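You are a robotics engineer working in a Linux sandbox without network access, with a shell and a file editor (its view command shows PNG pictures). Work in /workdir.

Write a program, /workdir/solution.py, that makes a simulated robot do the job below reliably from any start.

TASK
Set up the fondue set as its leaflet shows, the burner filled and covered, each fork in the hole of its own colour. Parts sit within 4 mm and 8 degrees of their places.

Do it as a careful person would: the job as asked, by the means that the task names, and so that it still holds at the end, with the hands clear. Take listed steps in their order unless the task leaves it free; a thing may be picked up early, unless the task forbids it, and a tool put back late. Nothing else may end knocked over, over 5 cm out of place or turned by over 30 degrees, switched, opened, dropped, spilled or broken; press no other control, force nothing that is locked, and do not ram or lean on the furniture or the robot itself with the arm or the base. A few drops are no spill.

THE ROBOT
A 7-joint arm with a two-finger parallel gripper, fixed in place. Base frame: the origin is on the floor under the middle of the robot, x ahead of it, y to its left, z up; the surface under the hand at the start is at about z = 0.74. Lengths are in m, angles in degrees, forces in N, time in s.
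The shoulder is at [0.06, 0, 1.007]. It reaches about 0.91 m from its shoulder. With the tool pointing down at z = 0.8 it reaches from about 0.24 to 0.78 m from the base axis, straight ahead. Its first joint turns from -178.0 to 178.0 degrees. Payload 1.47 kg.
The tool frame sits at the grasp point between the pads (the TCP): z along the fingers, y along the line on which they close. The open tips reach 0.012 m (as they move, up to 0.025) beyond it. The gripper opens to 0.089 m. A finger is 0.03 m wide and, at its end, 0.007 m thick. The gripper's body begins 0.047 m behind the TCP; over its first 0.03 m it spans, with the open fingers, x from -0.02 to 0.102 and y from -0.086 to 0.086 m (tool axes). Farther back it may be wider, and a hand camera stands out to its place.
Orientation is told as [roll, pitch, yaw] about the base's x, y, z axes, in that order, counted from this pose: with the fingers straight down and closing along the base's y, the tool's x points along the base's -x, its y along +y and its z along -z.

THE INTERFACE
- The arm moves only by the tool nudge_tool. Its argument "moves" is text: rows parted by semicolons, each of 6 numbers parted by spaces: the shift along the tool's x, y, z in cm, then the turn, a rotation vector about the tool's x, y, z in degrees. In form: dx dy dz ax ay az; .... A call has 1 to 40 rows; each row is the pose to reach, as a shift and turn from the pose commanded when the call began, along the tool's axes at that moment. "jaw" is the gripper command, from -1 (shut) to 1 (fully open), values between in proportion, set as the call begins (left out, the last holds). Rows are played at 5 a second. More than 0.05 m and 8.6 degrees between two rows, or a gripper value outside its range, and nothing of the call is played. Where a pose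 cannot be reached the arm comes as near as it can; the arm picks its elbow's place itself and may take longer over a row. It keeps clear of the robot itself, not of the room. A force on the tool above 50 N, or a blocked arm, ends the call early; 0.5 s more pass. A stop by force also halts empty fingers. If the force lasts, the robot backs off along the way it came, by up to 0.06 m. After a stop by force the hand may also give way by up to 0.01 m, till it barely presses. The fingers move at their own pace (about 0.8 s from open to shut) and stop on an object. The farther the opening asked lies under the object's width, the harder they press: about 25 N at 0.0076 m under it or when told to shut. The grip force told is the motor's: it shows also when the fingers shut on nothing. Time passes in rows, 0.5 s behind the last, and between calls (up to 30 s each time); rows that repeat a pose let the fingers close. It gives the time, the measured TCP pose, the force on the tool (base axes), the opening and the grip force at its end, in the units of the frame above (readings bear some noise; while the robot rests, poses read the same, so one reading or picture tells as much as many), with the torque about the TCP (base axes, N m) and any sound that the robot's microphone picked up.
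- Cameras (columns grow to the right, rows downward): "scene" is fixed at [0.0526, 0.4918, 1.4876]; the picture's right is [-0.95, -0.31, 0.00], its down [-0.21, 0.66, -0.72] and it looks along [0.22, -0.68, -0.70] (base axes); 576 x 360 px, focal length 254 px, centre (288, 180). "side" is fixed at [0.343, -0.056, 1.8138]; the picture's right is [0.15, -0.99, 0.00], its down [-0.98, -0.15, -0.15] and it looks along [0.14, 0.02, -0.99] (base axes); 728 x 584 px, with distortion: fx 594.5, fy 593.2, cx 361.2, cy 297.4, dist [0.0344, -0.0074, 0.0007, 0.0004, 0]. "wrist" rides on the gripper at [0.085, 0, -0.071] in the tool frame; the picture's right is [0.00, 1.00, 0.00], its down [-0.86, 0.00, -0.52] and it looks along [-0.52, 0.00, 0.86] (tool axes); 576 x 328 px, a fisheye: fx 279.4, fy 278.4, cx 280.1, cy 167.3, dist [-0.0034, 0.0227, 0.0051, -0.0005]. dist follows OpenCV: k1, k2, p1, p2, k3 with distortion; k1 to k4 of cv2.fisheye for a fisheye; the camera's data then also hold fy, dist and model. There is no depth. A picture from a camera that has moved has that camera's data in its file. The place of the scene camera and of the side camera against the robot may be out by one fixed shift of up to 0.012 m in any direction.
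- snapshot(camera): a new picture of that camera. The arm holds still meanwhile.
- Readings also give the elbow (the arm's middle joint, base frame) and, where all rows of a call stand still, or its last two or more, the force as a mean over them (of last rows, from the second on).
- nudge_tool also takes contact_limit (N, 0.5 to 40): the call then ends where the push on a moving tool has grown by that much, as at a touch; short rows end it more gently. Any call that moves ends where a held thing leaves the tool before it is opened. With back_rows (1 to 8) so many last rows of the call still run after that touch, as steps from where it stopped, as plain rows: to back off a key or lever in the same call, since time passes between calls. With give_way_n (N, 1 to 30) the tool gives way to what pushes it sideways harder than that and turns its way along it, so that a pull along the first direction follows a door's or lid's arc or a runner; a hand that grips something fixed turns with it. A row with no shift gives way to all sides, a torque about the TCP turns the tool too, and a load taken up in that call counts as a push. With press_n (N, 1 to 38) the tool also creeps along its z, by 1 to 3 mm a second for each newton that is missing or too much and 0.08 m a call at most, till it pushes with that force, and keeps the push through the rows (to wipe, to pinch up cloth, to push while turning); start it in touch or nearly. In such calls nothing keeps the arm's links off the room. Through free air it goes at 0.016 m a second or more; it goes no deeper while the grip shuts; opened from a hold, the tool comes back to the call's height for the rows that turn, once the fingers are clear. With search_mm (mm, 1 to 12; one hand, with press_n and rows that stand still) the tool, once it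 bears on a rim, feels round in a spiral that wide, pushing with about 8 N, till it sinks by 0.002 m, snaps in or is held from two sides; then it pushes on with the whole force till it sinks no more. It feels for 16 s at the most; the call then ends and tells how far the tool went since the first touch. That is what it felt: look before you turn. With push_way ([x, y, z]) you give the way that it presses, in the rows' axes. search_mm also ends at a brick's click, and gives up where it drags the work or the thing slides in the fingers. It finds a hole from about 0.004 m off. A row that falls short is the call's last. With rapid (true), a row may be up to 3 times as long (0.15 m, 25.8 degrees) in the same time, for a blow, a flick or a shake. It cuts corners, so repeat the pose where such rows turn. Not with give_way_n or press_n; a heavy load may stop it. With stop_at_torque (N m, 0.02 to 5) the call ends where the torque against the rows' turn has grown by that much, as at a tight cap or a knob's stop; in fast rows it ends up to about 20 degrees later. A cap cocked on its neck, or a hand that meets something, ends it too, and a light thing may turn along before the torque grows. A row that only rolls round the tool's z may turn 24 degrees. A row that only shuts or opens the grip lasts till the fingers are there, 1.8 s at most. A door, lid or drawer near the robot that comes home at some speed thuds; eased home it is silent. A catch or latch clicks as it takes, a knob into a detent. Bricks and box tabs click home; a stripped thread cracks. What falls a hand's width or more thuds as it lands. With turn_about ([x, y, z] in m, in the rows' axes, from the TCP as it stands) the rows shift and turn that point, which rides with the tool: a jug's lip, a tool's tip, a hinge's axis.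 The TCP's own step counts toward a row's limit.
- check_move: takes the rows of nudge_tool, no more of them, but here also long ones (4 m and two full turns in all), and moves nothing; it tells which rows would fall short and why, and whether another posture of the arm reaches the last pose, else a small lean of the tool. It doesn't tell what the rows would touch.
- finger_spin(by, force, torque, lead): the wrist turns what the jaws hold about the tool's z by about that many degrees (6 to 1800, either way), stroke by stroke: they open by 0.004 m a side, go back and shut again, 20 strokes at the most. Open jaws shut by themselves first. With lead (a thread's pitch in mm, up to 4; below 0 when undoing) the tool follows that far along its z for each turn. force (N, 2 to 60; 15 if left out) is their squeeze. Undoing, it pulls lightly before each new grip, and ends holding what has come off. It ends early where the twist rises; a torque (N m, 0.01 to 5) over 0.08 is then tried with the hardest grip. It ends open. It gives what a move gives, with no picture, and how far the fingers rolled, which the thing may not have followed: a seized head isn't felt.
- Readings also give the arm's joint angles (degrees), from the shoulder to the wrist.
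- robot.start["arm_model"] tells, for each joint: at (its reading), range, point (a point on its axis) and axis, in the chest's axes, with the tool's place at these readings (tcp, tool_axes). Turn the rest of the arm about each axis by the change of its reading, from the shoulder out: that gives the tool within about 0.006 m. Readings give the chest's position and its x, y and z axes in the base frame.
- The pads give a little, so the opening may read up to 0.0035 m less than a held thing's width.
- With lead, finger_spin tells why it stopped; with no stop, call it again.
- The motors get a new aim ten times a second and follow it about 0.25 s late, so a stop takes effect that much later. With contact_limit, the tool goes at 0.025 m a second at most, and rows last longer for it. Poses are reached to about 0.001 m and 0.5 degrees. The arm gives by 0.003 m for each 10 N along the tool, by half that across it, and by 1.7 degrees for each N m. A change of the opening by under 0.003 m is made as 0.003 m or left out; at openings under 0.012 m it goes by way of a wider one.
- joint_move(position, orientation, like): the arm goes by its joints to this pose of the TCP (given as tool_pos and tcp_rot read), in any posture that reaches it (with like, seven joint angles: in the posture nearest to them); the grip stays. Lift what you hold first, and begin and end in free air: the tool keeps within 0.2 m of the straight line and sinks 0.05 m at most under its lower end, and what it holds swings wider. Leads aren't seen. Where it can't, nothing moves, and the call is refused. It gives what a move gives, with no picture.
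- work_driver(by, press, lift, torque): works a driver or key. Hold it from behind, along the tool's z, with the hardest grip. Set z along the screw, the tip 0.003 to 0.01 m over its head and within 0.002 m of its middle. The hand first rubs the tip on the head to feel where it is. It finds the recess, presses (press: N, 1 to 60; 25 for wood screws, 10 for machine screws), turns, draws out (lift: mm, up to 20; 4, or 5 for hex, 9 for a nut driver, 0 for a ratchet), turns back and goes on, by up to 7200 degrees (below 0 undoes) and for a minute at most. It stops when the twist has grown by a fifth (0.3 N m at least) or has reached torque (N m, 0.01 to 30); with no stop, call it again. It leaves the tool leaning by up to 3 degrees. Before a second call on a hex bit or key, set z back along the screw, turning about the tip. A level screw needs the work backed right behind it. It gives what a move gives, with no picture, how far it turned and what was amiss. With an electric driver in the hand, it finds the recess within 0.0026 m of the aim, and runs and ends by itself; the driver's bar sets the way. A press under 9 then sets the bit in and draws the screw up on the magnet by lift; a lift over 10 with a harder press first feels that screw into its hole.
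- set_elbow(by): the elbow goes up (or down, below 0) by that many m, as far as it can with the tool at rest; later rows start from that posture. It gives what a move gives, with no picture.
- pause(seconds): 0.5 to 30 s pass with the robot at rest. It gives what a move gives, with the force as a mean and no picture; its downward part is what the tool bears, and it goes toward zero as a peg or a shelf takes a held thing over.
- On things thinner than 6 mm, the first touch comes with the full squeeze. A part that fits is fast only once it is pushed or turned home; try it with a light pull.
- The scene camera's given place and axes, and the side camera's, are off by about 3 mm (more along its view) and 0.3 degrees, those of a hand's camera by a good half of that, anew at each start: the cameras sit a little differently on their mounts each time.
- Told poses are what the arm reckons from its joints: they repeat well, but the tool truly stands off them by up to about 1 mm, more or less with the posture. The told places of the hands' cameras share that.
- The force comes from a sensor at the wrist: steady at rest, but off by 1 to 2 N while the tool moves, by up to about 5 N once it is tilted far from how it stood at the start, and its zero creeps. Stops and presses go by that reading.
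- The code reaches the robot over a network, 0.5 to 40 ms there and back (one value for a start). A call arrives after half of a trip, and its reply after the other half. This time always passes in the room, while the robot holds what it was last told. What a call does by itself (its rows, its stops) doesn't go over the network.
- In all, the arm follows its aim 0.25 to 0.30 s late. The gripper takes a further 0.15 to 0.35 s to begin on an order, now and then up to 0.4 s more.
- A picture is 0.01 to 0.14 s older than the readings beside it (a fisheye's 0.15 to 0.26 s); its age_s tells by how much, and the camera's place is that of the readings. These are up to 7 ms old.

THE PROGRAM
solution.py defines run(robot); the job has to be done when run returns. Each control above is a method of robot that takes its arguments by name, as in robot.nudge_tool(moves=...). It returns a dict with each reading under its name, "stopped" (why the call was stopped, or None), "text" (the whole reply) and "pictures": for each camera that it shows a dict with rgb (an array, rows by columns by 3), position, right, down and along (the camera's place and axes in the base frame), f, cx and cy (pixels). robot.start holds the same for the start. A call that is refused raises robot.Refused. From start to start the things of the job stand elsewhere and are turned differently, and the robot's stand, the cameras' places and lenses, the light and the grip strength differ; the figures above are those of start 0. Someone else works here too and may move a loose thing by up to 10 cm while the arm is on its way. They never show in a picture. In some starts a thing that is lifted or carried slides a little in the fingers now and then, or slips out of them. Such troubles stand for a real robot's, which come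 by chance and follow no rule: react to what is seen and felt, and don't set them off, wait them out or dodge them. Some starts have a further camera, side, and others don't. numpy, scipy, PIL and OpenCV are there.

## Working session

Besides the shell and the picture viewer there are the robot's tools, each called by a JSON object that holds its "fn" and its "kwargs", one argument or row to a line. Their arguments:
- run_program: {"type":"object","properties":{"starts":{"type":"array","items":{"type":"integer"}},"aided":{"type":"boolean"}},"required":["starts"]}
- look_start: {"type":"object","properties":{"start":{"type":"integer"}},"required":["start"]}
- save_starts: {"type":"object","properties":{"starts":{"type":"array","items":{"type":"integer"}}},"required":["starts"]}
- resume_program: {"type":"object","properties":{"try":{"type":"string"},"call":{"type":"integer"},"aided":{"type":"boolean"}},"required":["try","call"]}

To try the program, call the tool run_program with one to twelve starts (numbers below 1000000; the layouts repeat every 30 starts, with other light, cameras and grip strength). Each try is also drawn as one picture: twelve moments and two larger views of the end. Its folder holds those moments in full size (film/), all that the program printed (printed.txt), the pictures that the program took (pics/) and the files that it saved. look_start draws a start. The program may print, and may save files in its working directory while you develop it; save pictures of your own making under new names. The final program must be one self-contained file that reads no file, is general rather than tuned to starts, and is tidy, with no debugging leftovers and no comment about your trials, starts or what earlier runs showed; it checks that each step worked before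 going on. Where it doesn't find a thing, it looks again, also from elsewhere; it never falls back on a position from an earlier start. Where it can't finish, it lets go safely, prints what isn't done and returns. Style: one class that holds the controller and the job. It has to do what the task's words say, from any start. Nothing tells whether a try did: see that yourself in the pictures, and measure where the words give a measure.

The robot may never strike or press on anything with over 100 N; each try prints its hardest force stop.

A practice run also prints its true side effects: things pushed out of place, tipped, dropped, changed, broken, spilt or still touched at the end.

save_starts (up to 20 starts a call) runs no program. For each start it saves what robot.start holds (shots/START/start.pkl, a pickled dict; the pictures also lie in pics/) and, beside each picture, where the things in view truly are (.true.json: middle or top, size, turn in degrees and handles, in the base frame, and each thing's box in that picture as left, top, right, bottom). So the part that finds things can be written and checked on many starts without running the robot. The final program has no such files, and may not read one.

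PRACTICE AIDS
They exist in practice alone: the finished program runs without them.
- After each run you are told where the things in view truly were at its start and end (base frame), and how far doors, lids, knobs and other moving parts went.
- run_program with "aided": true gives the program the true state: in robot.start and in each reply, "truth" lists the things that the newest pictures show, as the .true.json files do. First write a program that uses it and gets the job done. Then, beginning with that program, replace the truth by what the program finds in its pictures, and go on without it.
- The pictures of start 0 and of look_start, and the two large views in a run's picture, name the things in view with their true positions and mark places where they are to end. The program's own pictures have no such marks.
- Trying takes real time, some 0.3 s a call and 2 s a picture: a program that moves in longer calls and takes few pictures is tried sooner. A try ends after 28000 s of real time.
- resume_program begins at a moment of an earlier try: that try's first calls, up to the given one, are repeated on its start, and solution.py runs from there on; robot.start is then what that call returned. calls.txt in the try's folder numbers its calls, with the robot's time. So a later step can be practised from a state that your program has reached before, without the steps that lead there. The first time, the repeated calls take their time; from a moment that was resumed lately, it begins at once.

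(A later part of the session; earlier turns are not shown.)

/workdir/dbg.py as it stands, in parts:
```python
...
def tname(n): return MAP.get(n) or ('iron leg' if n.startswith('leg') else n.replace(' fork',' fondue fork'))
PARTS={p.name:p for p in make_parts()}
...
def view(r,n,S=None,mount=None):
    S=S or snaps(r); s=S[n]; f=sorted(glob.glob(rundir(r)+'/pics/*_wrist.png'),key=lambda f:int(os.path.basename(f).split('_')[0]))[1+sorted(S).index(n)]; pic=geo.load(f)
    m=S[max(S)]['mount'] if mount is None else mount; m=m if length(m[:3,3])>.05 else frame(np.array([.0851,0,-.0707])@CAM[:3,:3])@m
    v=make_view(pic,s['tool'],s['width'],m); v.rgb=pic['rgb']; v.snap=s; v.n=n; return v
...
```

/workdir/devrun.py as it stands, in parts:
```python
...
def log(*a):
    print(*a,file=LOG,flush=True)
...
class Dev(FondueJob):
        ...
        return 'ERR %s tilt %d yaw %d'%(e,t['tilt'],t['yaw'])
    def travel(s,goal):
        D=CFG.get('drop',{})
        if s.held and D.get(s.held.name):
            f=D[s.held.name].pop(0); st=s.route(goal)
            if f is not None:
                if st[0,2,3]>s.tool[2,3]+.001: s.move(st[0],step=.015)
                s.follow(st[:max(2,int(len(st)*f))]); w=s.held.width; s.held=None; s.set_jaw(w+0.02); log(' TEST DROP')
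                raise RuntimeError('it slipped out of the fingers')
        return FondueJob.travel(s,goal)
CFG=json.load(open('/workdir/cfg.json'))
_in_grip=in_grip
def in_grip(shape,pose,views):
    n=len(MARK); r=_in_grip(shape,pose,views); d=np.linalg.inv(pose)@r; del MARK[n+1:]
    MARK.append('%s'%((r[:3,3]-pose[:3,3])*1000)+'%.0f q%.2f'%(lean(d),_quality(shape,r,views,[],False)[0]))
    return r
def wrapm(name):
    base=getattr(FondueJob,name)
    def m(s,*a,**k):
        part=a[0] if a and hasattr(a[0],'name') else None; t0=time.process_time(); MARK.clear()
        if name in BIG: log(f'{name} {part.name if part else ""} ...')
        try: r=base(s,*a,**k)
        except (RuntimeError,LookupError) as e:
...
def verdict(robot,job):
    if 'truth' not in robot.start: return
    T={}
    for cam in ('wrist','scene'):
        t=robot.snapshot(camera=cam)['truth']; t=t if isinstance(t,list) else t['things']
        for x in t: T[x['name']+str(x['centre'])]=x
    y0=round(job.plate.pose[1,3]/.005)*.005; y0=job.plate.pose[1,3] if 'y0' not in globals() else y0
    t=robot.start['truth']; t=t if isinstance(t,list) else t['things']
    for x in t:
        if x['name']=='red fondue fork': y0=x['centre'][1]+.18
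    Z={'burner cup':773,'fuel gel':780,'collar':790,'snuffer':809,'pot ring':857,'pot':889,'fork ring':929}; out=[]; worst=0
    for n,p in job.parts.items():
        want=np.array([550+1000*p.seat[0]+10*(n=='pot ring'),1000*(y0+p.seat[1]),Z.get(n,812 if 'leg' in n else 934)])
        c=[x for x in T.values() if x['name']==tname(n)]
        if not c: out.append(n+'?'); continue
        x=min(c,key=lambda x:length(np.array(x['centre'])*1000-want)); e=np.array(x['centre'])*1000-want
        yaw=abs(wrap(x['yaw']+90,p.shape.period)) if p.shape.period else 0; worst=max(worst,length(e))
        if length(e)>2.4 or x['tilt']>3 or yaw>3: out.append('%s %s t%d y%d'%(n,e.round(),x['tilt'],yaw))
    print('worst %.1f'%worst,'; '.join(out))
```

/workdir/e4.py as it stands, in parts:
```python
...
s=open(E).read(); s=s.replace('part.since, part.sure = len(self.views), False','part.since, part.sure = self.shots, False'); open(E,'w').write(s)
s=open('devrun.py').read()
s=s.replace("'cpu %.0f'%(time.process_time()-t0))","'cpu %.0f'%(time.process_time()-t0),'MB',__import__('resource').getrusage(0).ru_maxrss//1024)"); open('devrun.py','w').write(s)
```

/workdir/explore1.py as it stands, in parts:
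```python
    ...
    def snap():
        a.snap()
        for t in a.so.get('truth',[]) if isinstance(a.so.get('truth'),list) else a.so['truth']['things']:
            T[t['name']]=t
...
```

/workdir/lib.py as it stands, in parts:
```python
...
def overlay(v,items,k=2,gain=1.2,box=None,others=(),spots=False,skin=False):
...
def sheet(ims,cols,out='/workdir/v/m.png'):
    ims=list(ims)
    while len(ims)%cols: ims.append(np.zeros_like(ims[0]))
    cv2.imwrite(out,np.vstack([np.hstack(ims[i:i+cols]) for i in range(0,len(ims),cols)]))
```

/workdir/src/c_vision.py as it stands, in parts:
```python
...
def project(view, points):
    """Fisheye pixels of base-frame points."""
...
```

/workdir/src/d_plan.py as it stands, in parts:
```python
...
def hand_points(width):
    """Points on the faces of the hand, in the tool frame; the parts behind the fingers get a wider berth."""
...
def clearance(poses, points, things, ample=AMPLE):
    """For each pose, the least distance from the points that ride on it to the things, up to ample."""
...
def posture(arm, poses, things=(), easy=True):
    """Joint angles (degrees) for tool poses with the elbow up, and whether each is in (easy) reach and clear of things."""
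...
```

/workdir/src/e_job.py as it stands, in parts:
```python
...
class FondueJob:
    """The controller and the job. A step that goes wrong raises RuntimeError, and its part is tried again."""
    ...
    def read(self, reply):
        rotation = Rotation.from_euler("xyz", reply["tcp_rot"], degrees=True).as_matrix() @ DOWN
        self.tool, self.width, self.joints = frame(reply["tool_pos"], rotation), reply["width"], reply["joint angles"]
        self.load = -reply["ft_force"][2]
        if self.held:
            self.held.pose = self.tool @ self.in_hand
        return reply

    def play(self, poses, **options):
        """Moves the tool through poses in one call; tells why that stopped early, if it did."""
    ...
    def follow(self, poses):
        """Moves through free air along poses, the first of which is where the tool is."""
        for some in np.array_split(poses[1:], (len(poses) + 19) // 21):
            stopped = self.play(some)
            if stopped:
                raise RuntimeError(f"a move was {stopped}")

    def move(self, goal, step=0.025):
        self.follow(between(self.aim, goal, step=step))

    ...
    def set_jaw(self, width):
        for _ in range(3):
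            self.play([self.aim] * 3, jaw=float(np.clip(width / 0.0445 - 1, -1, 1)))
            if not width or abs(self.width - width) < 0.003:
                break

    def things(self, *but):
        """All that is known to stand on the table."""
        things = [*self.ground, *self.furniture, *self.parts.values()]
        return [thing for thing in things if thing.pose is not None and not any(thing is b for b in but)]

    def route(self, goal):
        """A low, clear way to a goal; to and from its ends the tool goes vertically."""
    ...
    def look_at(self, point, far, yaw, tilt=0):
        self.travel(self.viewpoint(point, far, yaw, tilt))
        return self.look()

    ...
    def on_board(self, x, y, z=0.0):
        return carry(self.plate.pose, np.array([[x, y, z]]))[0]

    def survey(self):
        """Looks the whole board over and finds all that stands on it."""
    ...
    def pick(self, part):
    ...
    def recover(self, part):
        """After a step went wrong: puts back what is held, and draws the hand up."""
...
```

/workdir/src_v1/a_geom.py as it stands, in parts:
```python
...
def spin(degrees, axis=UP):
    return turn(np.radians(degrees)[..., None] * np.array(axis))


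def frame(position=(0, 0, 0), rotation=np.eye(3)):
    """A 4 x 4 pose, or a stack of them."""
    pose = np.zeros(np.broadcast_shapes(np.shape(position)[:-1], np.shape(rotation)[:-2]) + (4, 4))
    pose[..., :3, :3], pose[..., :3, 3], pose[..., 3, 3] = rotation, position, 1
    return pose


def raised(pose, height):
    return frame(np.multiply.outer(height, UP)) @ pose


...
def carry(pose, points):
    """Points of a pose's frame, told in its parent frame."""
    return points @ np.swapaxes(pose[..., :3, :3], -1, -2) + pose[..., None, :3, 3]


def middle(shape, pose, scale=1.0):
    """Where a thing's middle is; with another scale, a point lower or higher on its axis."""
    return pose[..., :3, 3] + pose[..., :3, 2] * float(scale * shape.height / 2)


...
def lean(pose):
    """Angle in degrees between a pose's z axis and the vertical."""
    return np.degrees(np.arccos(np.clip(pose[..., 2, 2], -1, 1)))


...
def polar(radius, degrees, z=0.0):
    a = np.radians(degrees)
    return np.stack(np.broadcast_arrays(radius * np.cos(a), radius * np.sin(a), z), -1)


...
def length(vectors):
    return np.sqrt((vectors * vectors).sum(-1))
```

```bash
cd /workdir && cat > e6.py <<'E'
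import re
s=open('devrun.py').read()
a=s.index("    def travel(s,goal):"); b=s.index("CFG=json.load")
s=s[:a]+'''    def travel(s,goal):
        if not hasattr(s,'rng'): s.rng=np.random.default_rng([CFG.get('seed',0),int(abs(s.robot.start['joint angles'][0])*10),int(s.robot.start['pictures']['wrist']['rgb'].sum()%9973)]); s.done=set()
        p=s.held; f=None
        if p and p.name not in s.done:
            s.done.add(p.name); D=CFG.get('drop',{})
            if p.name in D: f=D[p.name]
            elif ' fork' not in p.name and s.rng.random()<CFG.get('random',0): f=max(0,s.rng.uniform(-.3,1))
            elif ' fork' in p.name and s.rng.random()<CFG.get('forks',0): f=max(0,s.rng.uniform(-.3,1))
        if f is not None:
            st=s.route(goal)
            if st[0,2,3]>s.tool[2,3]+.001: s.move(st[0],step=.015)
            k=int((len(st)-1)*f)
            if k: s.follow(st[:k+1])
            s.held=None; s.play([*st[k:k+5]]+[st[min(k+4,len(st)-1)]],jaw=float(min(1,(p.width+.016)/.0445-1))); p.pose=s.tool@s.in_hand; log(' TEST DROP %.2f'%f)
            raise RuntimeError('drop %.1f'%f)
        return FondueJob.travel(s,goal)
    def run(s):
        if CFG.get('noforks'):
            base=s.set_up; s.set_up=lambda p: None if ' fork' in p.name else base(p)
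        FondueJob.run(s)
'''+s[b:]
s=s.replace("    for n,p in job.parts.items():\n        want","    for n,p in job.parts.items():\n        if not p.placed: continue\n        want")
open('devrun.py','w').write(s)
E
python e6.py; echo '{"random":0.7,"noforks":1}' > cfg.json
```

```text
(no output)
```

{"fn": "run_program", "kwargs": {
  "starts": [46,49,50,54,56,57],
  "aided": true
}}

```text
start 46: the program ran to its end; ended at 787 s after 435 calls; force stops 0; side effects: none; picture: runs/027_start46/film.png
truly, at the start (base frame, m): burner cup middle [0.477, -0.042, 0.764], turned -15.0 degrees; fuel gel insert middle [0.654, -0.222, 0.767], turned -104.0 degrees; brass burner collar middle [0.506, -0.207, 0.764], turned 95.0 degrees; snuffer middle [0.74, -0.194, 0.764], turned 31.0 degrees; iron leg middle [0.48, 0.375, 0.805], turned -90.0 degrees; iron leg middle [0.48, 0.325, 0.805], turned -90.0 degrees; iron leg middle [0.48, 0.275, 0.805], turned -90.0 degrees; iron pot ring middle [0.59, 0.31, 0.758], turned -90.0 degrees; fondue pot middle [0.702, 0.388, 0.785], turned -90.0 degrees; fork ring middle [0.704, 0.22, 0.765], turned -90.0 degrees; red fondue fork middle [0.73, -0.07, 0.821], turned -90.0 degrees; yellow fondue fork middle [0.68, -0.115, 0.821], turned -90.0 degrees; green fondue fork middle [0.68, -0.025, 0.821], turned -90.0 degrees; blue fondue fork middle [0.73, -0.115, 0.821], turned -90.0 degrees; white fondue fork middle [0.68, -0.07, 0.821], turned -90.0 degrees; purple fondue fork middle [0.73, -0.025, 0.821], turned -90.0 degrees
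truly, at the end (base frame, m): burner cup middle [0.55, 0.111, 0.773], turned -13.0 degrees; fuel gel insert middle [0.55, 0.111, 0.78], turned -90.0 degrees; brass burner collar middle [0.549, 0.11, 0.79], turned 122.0 degrees; snuffer middle [0.549, 0.109, 0.809], turned 112.0 degrees; iron leg middle [0.515, 0.172, 0.812], turned -120.0 degrees; iron leg middle [0.514, 0.05, 0.812], turned -135.0 degrees; iron leg middle [0.619, 0.111, 0.812], turned -140.0 degrees; iron pot ring middle [0.56, 0.111, 0.857], turned -90.0 degrees; fondue pot middle [0.55, 0.111, 0.889], turned -92.0 degrees; fork ring middle [0.55, 0.111, 0.929], turned -90.0 degrees; red fondue fork middle [0.73, -0.069, 0.821], turned -90.0 degrees; yellow fondue fork middle [0.68, -0.114, 0.821], turned -90.0 degrees; green fondue fork middle [0.68, -0.024, 0.821], turned -90.0 degrees; blue fondue fork middle [0.73, -0.114, 0.821], turned -90.0 degrees; white fondue fork middle [0.68, -0.069, 0.821], turned -90.0 degrees; purple fondue fork middle [0.73, -0.024, 0.821], turned -90.0 degrees
burner cup: drop 0.0
collar: drop 0.6
snuffer: drop 0.6
leg 1: drop 0.0
leg 3: drop 0.1
pot ring: drop 0.2
fork ring: drop 0.0
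The fondue set is set up.
worst 1.5 
calls 433 pics 78 t 787.1 cpu 191 MB 328

start 49: the program ran to its end; ended at 270 s after 148 calls; force stops 0; side effects: none; picture: runs/027_start49/film.png
truly, at the start (base frame, m): burner cup middle [0.592, -0.191, 0.764], turned 177.0 degrees; fuel gel insert middle [0.697, 0.115, 0.767], turned 90.0 degrees; brass burner collar middle [0.58, -0.04, 0.764], turned -90.0 degrees; snuffer middle [0.472, -0.189, 0.764], turned 20.0 degrees; iron leg middle [0.48, 0.375, 0.805], turned -90.0 degrees; iron leg middle [0.48, 0.325, 0.805], turned -90.0 degrees; iron leg middle [0.48, 0.275, 0.805], turned -90.0 degrees; iron pot ring middle [0.59, 0.31, 0.758], turned -90.0 degrees; fondue pot middle [0.702, 0.388, 0.785], turned -90.0 degrees; fork ring middle [0.704, 0.22, 0.765], turned -90.0 degrees; red fondue fork middle [0.73, -0.07, 0.821], turned -90.0 degrees; yellow fondue fork middle [0.68, -0.115, 0.821], turned -90.0 degrees; green fondue fork middle [0.68, -0.025, 0.821], turned -90.0 degrees; blue fondue fork middle [0.73, -0.115, 0.821], turned -90.0 degrees; white fondue fork middle [0.68, -0.07, 0.821], turned -90.0 degrees; purple fondue fork middle [0.73, -0.025, 0.821], turned -90.0 degrees
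truly, at the end (base frame, m): burner cup middle [0.549, 0.11, 0.773], turned -154.0 degrees; fuel gel insert middle [0.591, 0.136, 0.781], turned 82.0 degrees; brass burner collar middle [0.58, -0.032, 0.764], turned -92.0 degrees; snuffer middle [0.472, -0.189, 0.764], turned 20.0 degrees; iron leg middle [0.48, 0.375, 0.805], turned -90.0 degrees; iron leg middle [0.48, 0.325, 0.805], turned -90.0 degrees; iron leg middle [0.48, 0.275, 0.805], turned -90.0 degrees; iron pot ring middle [0.59, 0.31, 0.758], turned -90.0 degrees; fondue pot middle [0.702, 0.388, 0.785], turned -90.0 degrees; fork ring middle [0.704, 0.22, 0.765], turned -90.0 degrees; red fondue fork middle [0.73, -0.07, 0.821], turned -90.0 degrees; yellow fondue fork middle [0.68, -0.115, 0.821], turned -90.0 degrees; green fondue fork middle [0.68, -0.025, 0.821], turned -90.0 degrees; blue fondue fork middle [0.73, -0.115, 0.821], turned -90.0 degrees; white fondue fork middle [0.68, -0.07, 0.821], turned -90.0 degrees; purple fondue fork middle [0.73, -0.025, 0.821], turned -90.0 degrees
burner cup: drop 0.3
fuel gel: it slipped out of the fingers
fuel gel: there is no room to grip it
fuel gel: it sits too badly in the fingers
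fuel gel: while putting it back, there is no clear way
fuel gel: there is no room to grip it
fuel gel: there is no room to grip it
fuel gel: there is no room to grip it
Stopped: fuel gel: it could not be set up. Not done: fuel gel, collar, snuffer, leg 1, leg 2, leg 3, pot ring, pot, fork ring, blue fork, white fork, green fork, purple fork, yellow fork, red fork.
worst 1.0 
calls 146 pics 30 t 270.4 cpu 94 MB 318

start 50: the program ran to its end; ended at 316 s after 139 calls; force stops 0; side effects: none; picture: runs/027_start50/film.png
truly, at the start (base frame, m): burner cup middle [0.751, -0.302, 0.764], turned -38.0 degrees; fuel gel insert middle [0.595, -0.308, 0.767], turned 168.0 degrees; brass burner collar middle [0.575, -0.179, 0.764], turned -94.0 degrees; snuffer middle [0.673, -0.302, 0.764], turned -161.0 degrees; iron leg middle [0.48, 0.275, 0.805], turned -90.0 degrees; iron leg middle [0.48, 0.225, 0.805], turned -90.0 degrees; iron leg middle [0.48, 0.175, 0.805], turned -90.0 degrees; iron pot ring middle [0.59, 0.21, 0.758], turned -90.0 degrees; fondue pot middle [0.662, 0.385, 0.783], turned 3.0 degrees; fork ring middle [0.704, 0.12, 0.765], turned -90.0 degrees; red fondue fork middle [0.73, -0.17, 0.821], turned -90.0 degrees; yellow fondue fork middle [0.68, -0.215, 0.821], turned -90.0 degrees; green fondue fork middle [0.68, -0.125, 0.821], turned -90.0 degrees; blue fondue fork middle [0.73, -0.215, 0.821], turned -90.0 degrees; white fondue fork middle [0.68, -0.17, 0.821], turned -90.0 degrees; purple fondue fork middle [0.73, -0.125, 0.821], turned -90.0 degrees
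truly, at the end (base frame, m): burner cup middle [0.549, 0.01, 0.773], turned -1.0 degrees; fuel gel insert middle [0.57, -0.049, 0.782], turned -158.0 degrees; brass burner collar middle [0.575, -0.179, 0.764], turned -94.0 degrees; snuffer middle [0.673, -0.302, 0.764], turned -161.0 degrees; iron leg middle [0.48, 0.275, 0.805], turned -90.0 degrees; iron leg middle [0.48, 0.225, 0.805], turned -90.0 degrees; iron leg middle [0.48, 0.175, 0.805], turned -90.0 degrees; iron pot ring middle [0.59, 0.21, 0.758], turned -90.0 degrees; fondue pot middle [0.662, 0.385, 0.783], turned 3.0 degrees; fork ring middle [0.704, 0.12, 0.765], turned -90.0 degrees; red fondue fork middle [0.73, -0.17, 0.821], turned -90.0 degrees; yellow fondue fork middle [0.68, -0.215, 0.821], turned -90.0 degrees; green fondue fork middle [0.68, -0.125, 0.821], turned -90.0 degrees; blue fondue fork middle [0.73, -0.215, 0.821], turned -90.0 degrees; white fondue fork middle [0.68, -0.17, 0.821], turned -90.0 degrees; purple fondue fork middle [0.73, -0.125, 0.821], turned -90.0 degrees
burner cup: drop 1.0
fuel gel: drop 1.0
Stopped: fuel gel: it was not found. Not done: fuel gel, collar, snuffer, leg 1, leg 2, leg 3, pot ring, pot, fork ring, blue fork, white fork, green fork, purple fork, yellow fork, red fork.
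worst 1.0 
calls 137 pics 31 t 302.0 cpu 167 MB 463

start 54: the program ran to its end; ended at 183 s after 104 calls; force stops 0; side effects: none; picture: runs/027_start54/film.png
truly, at the start (base frame, m): burner cup middle [0.626, -0.076, 0.764], turned -139.0 degrees; fuel gel insert middle [0.595, 0.036, 0.767], turned -2.0 degrees; brass burner collar middle [0.489, -0.092, 0.764], turned 108.0 degrees; snuffer middle [0.743, -0.064, 0.764], turned 103.0 degrees; iron leg middle [0.48, 0.475, 0.805], turned -90.0 degrees; iron leg middle [0.48, 0.425, 0.805], turned -90.0 degrees; iron leg middle [0.48, 0.375, 0.805], turned -90.0 degrees; iron pot ring middle [0.59, 0.41, 0.758], turned -90.0 degrees; fondue pot middle [0.702, 0.488, 0.785], turned -90.0 degrees; fork ring middle [0.704, 0.32, 0.765], turned -90.0 degrees; red fondue fork middle [0.73, 0.03, 0.821], turned -90.0 degrees; yellow fondue fork middle [0.68, -0.015, 0.821], turned -90.0 degrees; green fondue fork middle [0.68, 0.075, 0.821], turned -90.0 degrees; blue fondue fork middle [0.73, -0.015, 0.821], turned -90.0 degrees; white fondue fork middle [0.68, 0.03, 0.821], turned -90.0 degrees; purple fondue fork middle [0.73, 0.075, 0.821], turned -90.0 degrees
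truly, at the end (base frame, m): burner cup middle [0.55, 0.209, 0.773], turned -109.0 degrees; fuel gel insert middle [0.556, 0.149, 0.776], turned 19.0 degrees; brass burner collar middle [0.489, -0.092, 0.764], turned 108.0 degrees; snuffer middle [0.743, -0.064, 0.764], turned 103.0 degrees; iron leg middle [0.48, 0.475, 0.805], turned -90.0 degrees; iron leg middle [0.48, 0.425, 0.805], turned -90.0 degrees; iron leg middle [0.48, 0.375, 0.805], turned -90.0 degrees; iron pot ring middle [0.59, 0.41, 0.758], turned -90.0 degrees; fondue pot middle [0.702, 0.488, 0.785], turned -90.0 degrees; fork ring middle [0.704, 0.32, 0.765], turned -90.0 degrees; red fondue fork middle [0.73, 0.03, 0.821], turned -90.0 degrees; yellow fondue fork middle [0.68, -0.015, 0.821], turned -90.0 degrees; green fondue fork middle [0.68, 0.075, 0.821], turned -90.0 degrees; blue fondue fork middle [0.73, -0.015, 0.821], turned -90.0 degrees; white fondue fork middle [0.68, 0.03, 0.821], turned -90.0 degrees; purple fondue fork middle [0.73, 0.075, 0.821], turned -90.0 degrees
fuel gel: drop 0.7
fuel gel: the grip missed
fuel gel: there is no room to grip it
fuel gel: there is no room to grip it
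fuel gel: there is no room to grip it
fuel gel: there is no room to grip it
Stopped: fuel gel: it could not be set up. Not done: fuel gel, collar, snuffer, leg 1, leg 2, leg 3, pot ring, pot, fork ring, blue fork, white fork, green fork, purple fork, yellow fork, red fork.
worst 1.0 
calls 102 pics 23 t 182.5 cpu 86 MB 319

start 56: the program ran to its end; ended at 251 s after 143 calls; force stops 0; side effects: none; picture: runs/027_start56/film.png
truly, at the start (base frame, m): burner cup middle [0.487, -0.14, 0.764], turned -90.0 degrees; fuel gel insert middle [0.628, -0.159, 0.767], turned 69.0 degrees; brass burner collar middle [0.668, -0.296, 0.764], turned -133.0 degrees; snuffer middle [0.447, -0.293, 0.764], turned -65.0 degrees; iron leg middle [0.48, 0.275, 0.805], turned -90.0 degrees; iron leg middle [0.48, 0.225, 0.805], turned -90.0 degrees; iron leg middle [0.48, 0.175, 0.805], turned -90.0 degrees; iron pot ring middle [0.59, 0.21, 0.758], turned -90.0 degrees; fondue pot middle [0.596, 0.367, 0.785], turned 173.0 degrees; fork ring middle [0.704, 0.12, 0.765], turned -90.0 degrees; red fondue fork middle [0.73, -0.17, 0.821], turned -90.0 degrees; yellow fondue fork middle [0.68, -0.215, 0.821], turned -90.0 degrees; green fondue fork middle [0.68, -0.125, 0.821], turned -90.0 degrees; blue fondue fork middle [0.73, -0.215, 0.821], turned -90.0 degrees; white fondue fork middle [0.68, -0.17, 0.821], turned -90.0 degrees; purple fondue fork middle [0.73, -0.125, 0.821], turned -90.0 degrees
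truly, at the end (base frame, m): burner cup middle [0.55, 0.011, 0.773], turned -76.0 degrees; fuel gel insert middle [0.55, 0.01, 0.78], turned 129.0 degrees; brass burner collar middle [0.591, -0.283, 0.764], turned 6.0 degrees; snuffer middle [0.447, -0.293, 0.764], turned -65.0 degrees; iron leg middle [0.48, 0.275, 0.805], turned -90.0 degrees; iron leg middle [0.48, 0.225, 0.805], turned -90.0 degrees; iron leg middle [0.48, 0.175, 0.805], turned -90.0 degrees; iron pot ring middle [0.59, 0.21, 0.758], turned -90.0 degrees; fondue pot middle [0.596, 0.367, 0.785], turned 173.0 degrees; fork ring middle [0.704, 0.12, 0.765], turned -90.0 degrees; red fondue fork middle [0.73, -0.17, 0.821], turned -90.0 degrees; yellow fondue fork middle [0.68, -0.215, 0.821], turned -90.0 degrees; green fondue fork middle [0.68, -0.125, 0.821], turned -90.0 degrees; blue fondue fork middle [0.73, -0.215, 0.821], turned -90.0 degrees; white fondue fork middle [0.68, -0.17, 0.821], turned -90.0 degrees; purple fondue fork middle [0.73, -0.125, 0.821], turned -90.0 degrees
burner cup: drop 1.0
collar: drop 0.2
collar: there is no room to grip it
collar: there is no room to grip it
collar: there is no room to grip it
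collar: there is no room to grip it
collar: there is no room to grip it
Stopped: collar: it could not be set up. Not done: collar, snuffer, leg 1, leg 2, leg 3, pot ring, pot, fork ring, blue fork, white fork, green fork, purple fork, yellow fork, red fork.
worst 1.0 
calls 141 pics 30 t 250.8 cpu 99 MB 318

start 57: the program ran to its end; ended at 200 s after 116 calls; force stops 0; side effects: none; picture: runs/027_start57/film.png
truly, at the start (base frame, m): burner cup middle [0.487, -0.04, 0.764], turned -90.0 degrees; fuel gel insert middle [0.489, -0.2, 0.767], turned 75.0 degrees; brass burner collar middle [0.589, -0.049, 0.764], turned 5.0 degrees; snuffer middle [0.672, -0.22, 0.764], turned -74.0 degrees; iron leg middle [0.48, 0.375, 0.805], turned -90.0 degrees; iron leg middle [0.48, 0.325, 0.805], turned -90.0 degrees; iron leg middle [0.48, 0.275, 0.805], turned -90.0 degrees; iron pot ring middle [0.59, 0.31, 0.758], turned -90.0 degrees; fondue pot middle [0.654, 0.457, 0.785], turned -179.0 degrees; fork ring middle [0.704, 0.22, 0.765], turned -90.0 degrees; red fondue fork middle [0.73, -0.07, 0.821], turned -90.0 degrees; yellow fondue fork middle [0.68, -0.115, 0.821], turned -90.0 degrees; green fondue fork middle [0.68, -0.025, 0.821], turned -90.0 degrees; blue fondue fork middle [0.73, -0.115, 0.821], turned -90.0 degrees; white fondue fork middle [0.68, -0.07, 0.821], turned -90.0 degrees; purple fondue fork middle [0.73, -0.025, 0.821], turned -90.0 degrees
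truly, at the end (base frame, m): burner cup middle [0.55, 0.11, 0.773], turned -89.0 degrees; fuel gel insert middle [0.523, -0.02, 0.773], turned 168.0 degrees; brass burner collar middle [0.589, -0.049, 0.764], turned 5.0 degrees; snuffer middle [0.672, -0.22, 0.764], turned -74.0 degrees; iron leg middle [0.48, 0.375, 0.805], turned -90.0 degrees; iron leg middle [0.48, 0.325, 0.805], turned -90.0 degrees; iron leg middle [0.48, 0.275, 0.805], turned -90.0 degrees; iron pot ring middle [0.59, 0.31, 0.758], turned -90.0 degrees; fondue pot middle [0.654, 0.457, 0.785], turned -179.0 degrees; fork ring middle [0.704, 0.22, 0.765], turned -90.0 degrees; red fondue fork middle [0.73, -0.07, 0.821], turned -90.0 degrees; yellow fondue fork middle [0.68, -0.115, 0.821], turned -90.0 degrees; green fondue fork middle [0.68, -0.025, 0.821], turned -90.0 degrees; blue fondue fork middle [0.73, -0.115, 0.821], turned -90.0 degrees; white fondue fork middle [0.68, -0.07, 0.821], turned -90.0 degrees; purple fondue fork middle [0.73, -0.025, 0.821], turned -90.0 degrees
burner cup: drop 0.0
fuel gel: drop 0.7
fuel gel: there is no room to grip it
fuel gel: there is no room to grip it
fuel gel: there is no room to grip it
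fuel gel: there is no room to grip it
fuel gel: there is no room to grip it
Stopped: fuel gel: it could not be set up. Not done: fuel gel, collar, snuffer, leg 1, leg 2, leg 3, pot ring, pot, fork ring, blue fork, white fork, green fork, purple fork, yellow fork, red fork.
worst 0.0 
calls 114 pics 26 t 200.0 cpu 93 MB 318
```

```bash
cd /workdir && export OMP_NUM_THREADS=1; for s in 49 50 54 56 57; do echo "== $s"; grep -A200 -m1 -E "place (fuel gel|collar) \.\.\." runs/027_start$s/events.txt | grep -A200 -m1 "!!" | grep -E "^ (find|choose_grip|gauge|look_around) |snap" | grep -v "!!" | cut -c1-150 | awk '/snap/{n=$1;next}{print n,$0}' | head -7; done
```

```text
== 49
#91  find fuel gel [595.9 114.7 784.2] l125 h-176 ERR [2.9 0.7 0.2] tilt 103 yaw 104 True 0.3 0.15 0.41 0.25 0.2 0.01 0.04 1.5s
#95  find fuel gel [597.7 115.2 784.1] l76 h-168 ERR [4.7 1.2 0.1] tilt 103 yaw 104 True 0.47 0.17 0.28 0.28 0.29 0.36 0.01 0.02 1.8s
#95  choose_grip fuel gel [597.7 115.2 784.1] l76 h11 ERR [4.7 1.2 0.1] tilt 103 yaw 104 pitch 55 open 61  0.5s
#100  look_around fuel gel [596.9 114.9 784.3] l73 h12 ERR [3.9 0.9 0.3] tilt 103 yaw 104  e0.42 e0.42 0.14 e0.73 e0.57 e0.60 e0.62 e0.57 e0.52 e0.56 0.3s
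#103  look_around fuel gel [600.6 115.4 779.5] l33 h11 ERR [ 7.6  1.4 -4.5] tilt 103 yaw 104  e0.55 e0.56 0.12 e0.71 e0.85 e0.59 e0.53 0.4s
#118  gauge fuel gel [417.8 159.1 847.3] l5 h-75 ERR [-0.2 -3.9  7.3] tilt 141 yaw 18 in hand [-7.4  0.1 28.9] e0.28 [-7.1  0.7 -0.9]3 q0.46 e0.67 e0.28 [1
#122  gauge fuel gel [600.9 115.1 819.6] l37 h10 ERR [-1.1 -0.9 10.6] tilt 103 yaw 93 in hand [-7.2  0.1 25.8] e0.37 [ 0.2 -0.1 -3.1]4 q0.42 e0.83 0.2s
== 50
#108  find fuel gel [551.2   9.7 830.8] l0 h30 ERR [-18.8  58.7  48.8] tilt 90 yaw -158 False 0.21 0.16 0.21 0.28 0.0 0.0 0.01 1.6s
#111  find fuel gel [551.2   9.7 830.8] l0 h30 ERR [-18.8  58.7  48.8] tilt 90 yaw -158 False 0.2 0.12 0.14 0.16 0.0 0.0 0.01 2.7s
#115  find fuel gel [551.2   9.7 830.8] l0 h30 ERR [-18.8  58.7  48.8] tilt 90 yaw -158 False 0.26 0.12 0.09 0.2 0.0 0.0 0.01 3.6s
#119  find fuel gel [551.2   9.7 830.8] l0 h30 ERR [-18.8  58.7  48.8] tilt 90 yaw -158 False 0.24 0.11 0.1 0.0 0.01 9.1s
#122  find fuel gel [551.2   9.7 830.8] l0 h30 ERR [-18.8  58.7  48.8] tilt 90 yaw -158 False 0.24 0.12 0.14 0.2 0.0 0.01 10.1s
#125  find fuel gel [551.2   9.7 830.8] l0 h30 ERR [-18.8  58.7  48.8] tilt 90 yaw -158 False 0.36 0.16 0.17 0.19 0.0 0.01 11.3s
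#128  find fuel gel [551.2   9.7 830.8] l0 h30 ERR [-18.8  58.7  48.8] tilt 90 yaw -158 False 0.36 0.13 0.18 0.0 0.01 9.9s
== 54
#73  find fuel gel [550.9 153.7 782. ] l20 h0 ERR [-2.1 -2.3  6. ] tilt 0 yaw 37 True 0.48 0.39 0.36 0.25 0.01 0.0 0.01 1.7s
#73  choose_grip fuel gel [550.9 153.7 782. ] l20 h-139 ERR [-2.1 -2.3  6. ] tilt 0 yaw 37 pitch 0 open 61  1.2s
#77  look_around fuel gel [551.3 154.4 782. ] l18 h-139 ERR [-1.7 -1.6  6. ] tilt 0 yaw 37  e0.40 e0.42 0.45 e0.58 0.4s
#80  look_around fuel gel [551.6 154.5 781.4] l16 h-139 ERR [-1.4 -1.5  5.4] tilt 0 yaw 37  e0.36 e0.41 0.43 0.5s
#89  find fuel gel [553.4 147.7 783.5] l156 h174 ERR [-2.6 -1.3  7.5] tilt 0 yaw 19 True 0.67 0.51 0.88 0.59 0.57 0.6 0.0 0.01 1.7s
#93  find fuel gel [553.4 147.7 783.5] l156 h174 ERR [-2.6 -1.3  7.5] tilt 0 yaw 19 True 0.59 0.49 0.73 0.39 0.57 0.85 0.0 0.01 1.7s
#97  find fuel gel [553.3 147.6 783.5] l156 h174 ERR [-2.7 -1.4  7.5] tilt 0 yaw 19 True 0.59 0.49 0.72 0.37 0.54 0.85 0.0 0.01 1.7s
== 56
#121  find collar [ 594.7 -277.5  773.8] l155 h-96 ERR [3.7 5.5 9.8] tilt 180 yaw 6 True 0.39 0.39 0.41 0.0 0.0 0.0 1.7s
#125  find collar [ 594.7 -277.5  773.8] l155 h-96 ERR [3.7 5.5 9.8] tilt 180 yaw 6 False 0.37 0.15 0.32 0.17 0.08 0.24 0.0 0.0 2.0s
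#128  find collar [ 591.8 -282.1  764.7] l178 h-149 ERR [0.8 0.9 0.7] tilt 180 yaw 6 True 0.33 0.06 0.52 0.49 0.05 0.21 0.0 0.0 3.2s
#132  find collar [ 591.5 -282.2  764.7] l178 h-149 ERR [0.5 0.8 0.7] tilt 180 yaw 6 True 0.37 0.18 0.35 0.09 0.24 0.56 0.0 0.01 2.1s
#136  find collar [ 591.4 -282.3  764.7] l178 h-149 ERR [0.4 0.7 0.7] tilt 180 yaw 6 True 0.42 0.23 0.3 0.29 0.41 0.55 0.0 0.0 1.9s
#140  find collar [ 591.5 -282.4  764.7] l178 h-149 ERR [0.5 0.6 0.7] tilt 180 yaw 6 True 0.37 0.16 0.34 0.2 0.09 0.55 0.0 0.0 1.8s
== 57
#97  find fuel gel [520.4 -22.1 772. ] l90 h-102 ERR [-2.6 -2.1 -1. ] tilt 90 yaw 168 True 0.43 0.22 0.0 0.0 0.01 1.3s
#101  find fuel gel [521.9 -16.7 772. ] l90 h-103 ERR [-1.1  3.3 -1. ] tilt 90 yaw 168 True 0.41 0.2 0.15 0.32 0.28 0.0 0.01 1.7s
#105  find fuel gel [521.9 -16.8 772. ] l90 h-103 ERR [-1.1  3.2 -1. ] tilt 90 yaw 168 True 0.41 0.2 0.14 0.23 0.42 0.0 0.01 1.7s
#109  find fuel gel [522.  -16.7 772. ] l90 h-104 ERR [-1.   3.3 -1. ] tilt 90 yaw 168 True 0.42 0.2 0.13 0.23 0.42 0.0 0.01 1.7s
#113  find fuel gel [521.9 -16.6 772. ] l90 h-104 ERR [-1.1  3.4 -1. ] tilt 90 yaw 168 True 0.42 0.19 0.14 0.2 0.42 0.0 0.01 1.6s
```

```bash
cd /workdir && export OMP_NUM_THREADS=1; cat > crop.py <<'E'
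# crop.py run:n:part ... : enlarged crops round the true place of a part (O=1 overlays the estimate)
from dbg import *
ims=[]
for a in sys.argv[1:]:
    r,n,name=a.split(':'); n=int(n); v=view(r,n); p=v.snap['parts'][name][0]; sh=PARTS[name].shape
    T=[t for t in v.snap['truth'] if t['name']==tname(name)]; c=np.array(min(T,key=lambda t:length(middle(sh,p)-t['centre']))['centre']) if T else middle(sh,p)
    u=project(v,c); h=int(os.environ.get('H',50)); k=150/h
    im=overlay(v,[(sh,p)] if os.environ.get('O') else [],k=k)
    ims.append(cv2.putText(cv2.getRectSubPix(im,(300,300),(float(u[0]*k),float(u[1]*k))),r[-2:]+':'+str(n),(3,14),0,.5,(0,255,255),1))
sheet(ims,int(os.environ.get('C',5)))
E
python crop.py "027_start49:95:fuel gel" "027_start49:103:fuel gel" "027_start49:118:fuel gel" "027_start50:108:fuel gel" "027_start50:111:fuel gel" "027_start54:73:fuel gel" "027_start54:80:fuel gel" "027_start54:89:fuel gel" "027_start56:128:collar" "027_start57:97:fuel gel"
```

```text
(no output)
```

View /workdir/v/m.png

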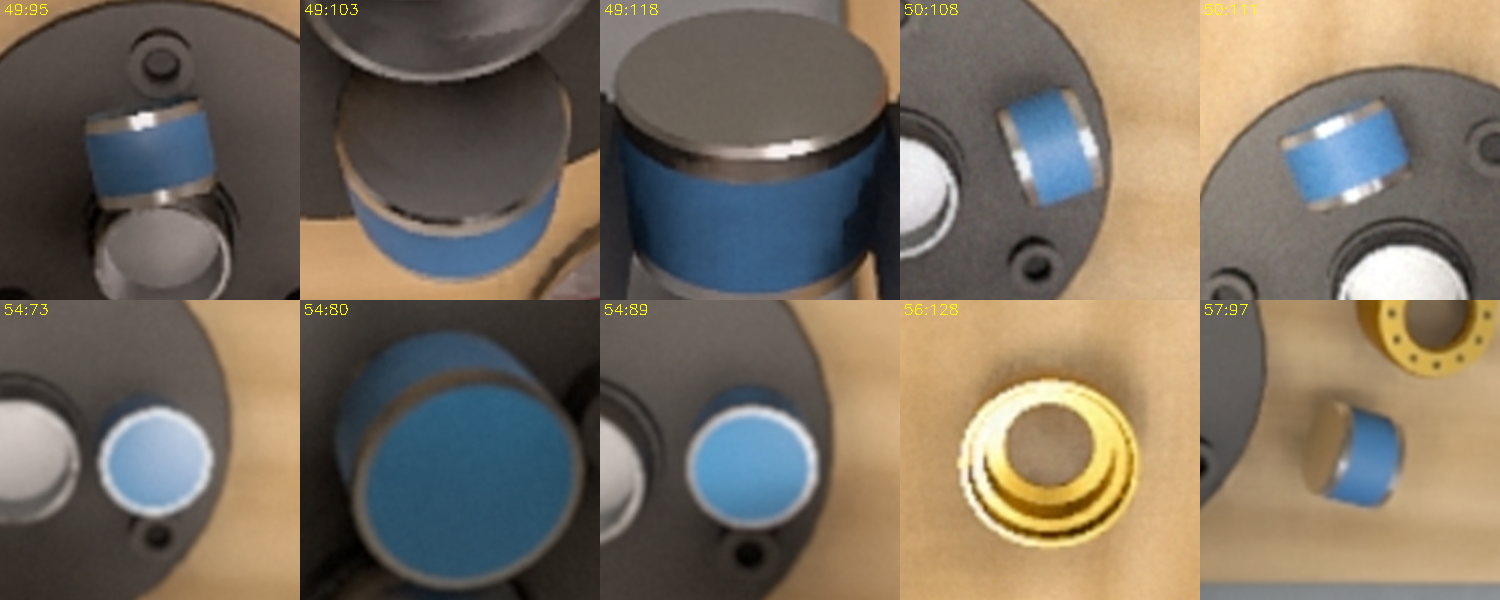

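```bash
cd /workdir && cp -r src src_v2 && cat > e7.py <<'E'
s=open('devrun.py').read()
s=s.replace("    def run(s):\n",'''    def tumble(s,p):
        rng=s.rng; H=float(CFG.get('height',.05))
        for _ in range(60):
            spot=s.on_board(*rng.uniform([-.06,-.3],[.17,.3])) if rng.random()<.6 else s.on_board(*polar(rng.uniform(.03,.1),rng.uniform(0,360))[:2])
            R=spin(rng.uniform(60,300))@DOWN@spin(rng.uniform(*CFG.get('pitch',(55,80))),[0,1,0]); T=frame(rotation=R)
            if R[2,0]<0: R=R@spin(-2*lean(frame(rotation=R@DOWN)),[0,1,0]); T=frame(rotation=R)
            pose=T@s.in_hand; c=middle(p.shape,pose); low=carry(pose,p.shape.skin)[:,2].min()
            T=frame(np.r_[spot[:2]-c[:2],spot[2]-low+rng.uniform(.6,1.4)*H+.015])@T
            pts=np.vstack([hand_points(p.width+.02),carry(s.in_hand,p.shape.skin)])
            below=raised(T@s.in_hand,np.array([0,-.03,-.06,-.09]))
            if posture(s.arm,T,s.things(p))[1] and clearance(T,pts,s.things(p))>.012 and clearance(below,p.shape.skin,[t for t in s.things(p,*s.ground) if not getattr(t,'placed',0)]).min()>.025:
                try: FondueJob.travel(s,T)
                except RuntimeError:
                    if not s.held: raise
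                    continue
                s.held=None; s.set_jaw(min(.089,p.width+.025)); log(' TEST TUMBLE',p.name); return
        raise RuntimeError('no tumble')
    def collect(s):
        s.survey(); s.travel(s.aim)
        for n in CFG['collect']:
            p=s.parts[n]
            try:
                s.pick(p); s.done.add(n); s.tumble(p); s.move(raised(s.aim,.04)); s.look_at(middle(p.shape,p.pose),.3,180)
                T=[t for t in s.robot.truth if t['name']==tname(n)]
                if not T: print(n,'lost'); p.pose=None; continue
                t=min(T,key=lambda t:length(middle(p.shape,p.pose)-t['centre'])); c=np.array(t['centre']); p.pose=frame(c-UP*p.shape.height/2); p.sure=False
                for yaw,far in ((60,.24),(300,.24),(130,.18)): s.look_at(c,far,yaw)
                log(' SAMPLE',n,s.robot.n); print(n,t['tilt'],end='; ')
            except RuntimeError as e:
                print(n,e,end='; '); s.held=None; s.recover(p)
    def run(s):
        if CFG.get('collect'): return s.collect()
''')
open('devrun.py','w').write(s)
E
python e7.py; echo '{"collect":["burner cup","fuel gel","collar","snuffer","fork ring","pot"],"height":0.05}' > cfg.json
```

```text
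(no output)
```

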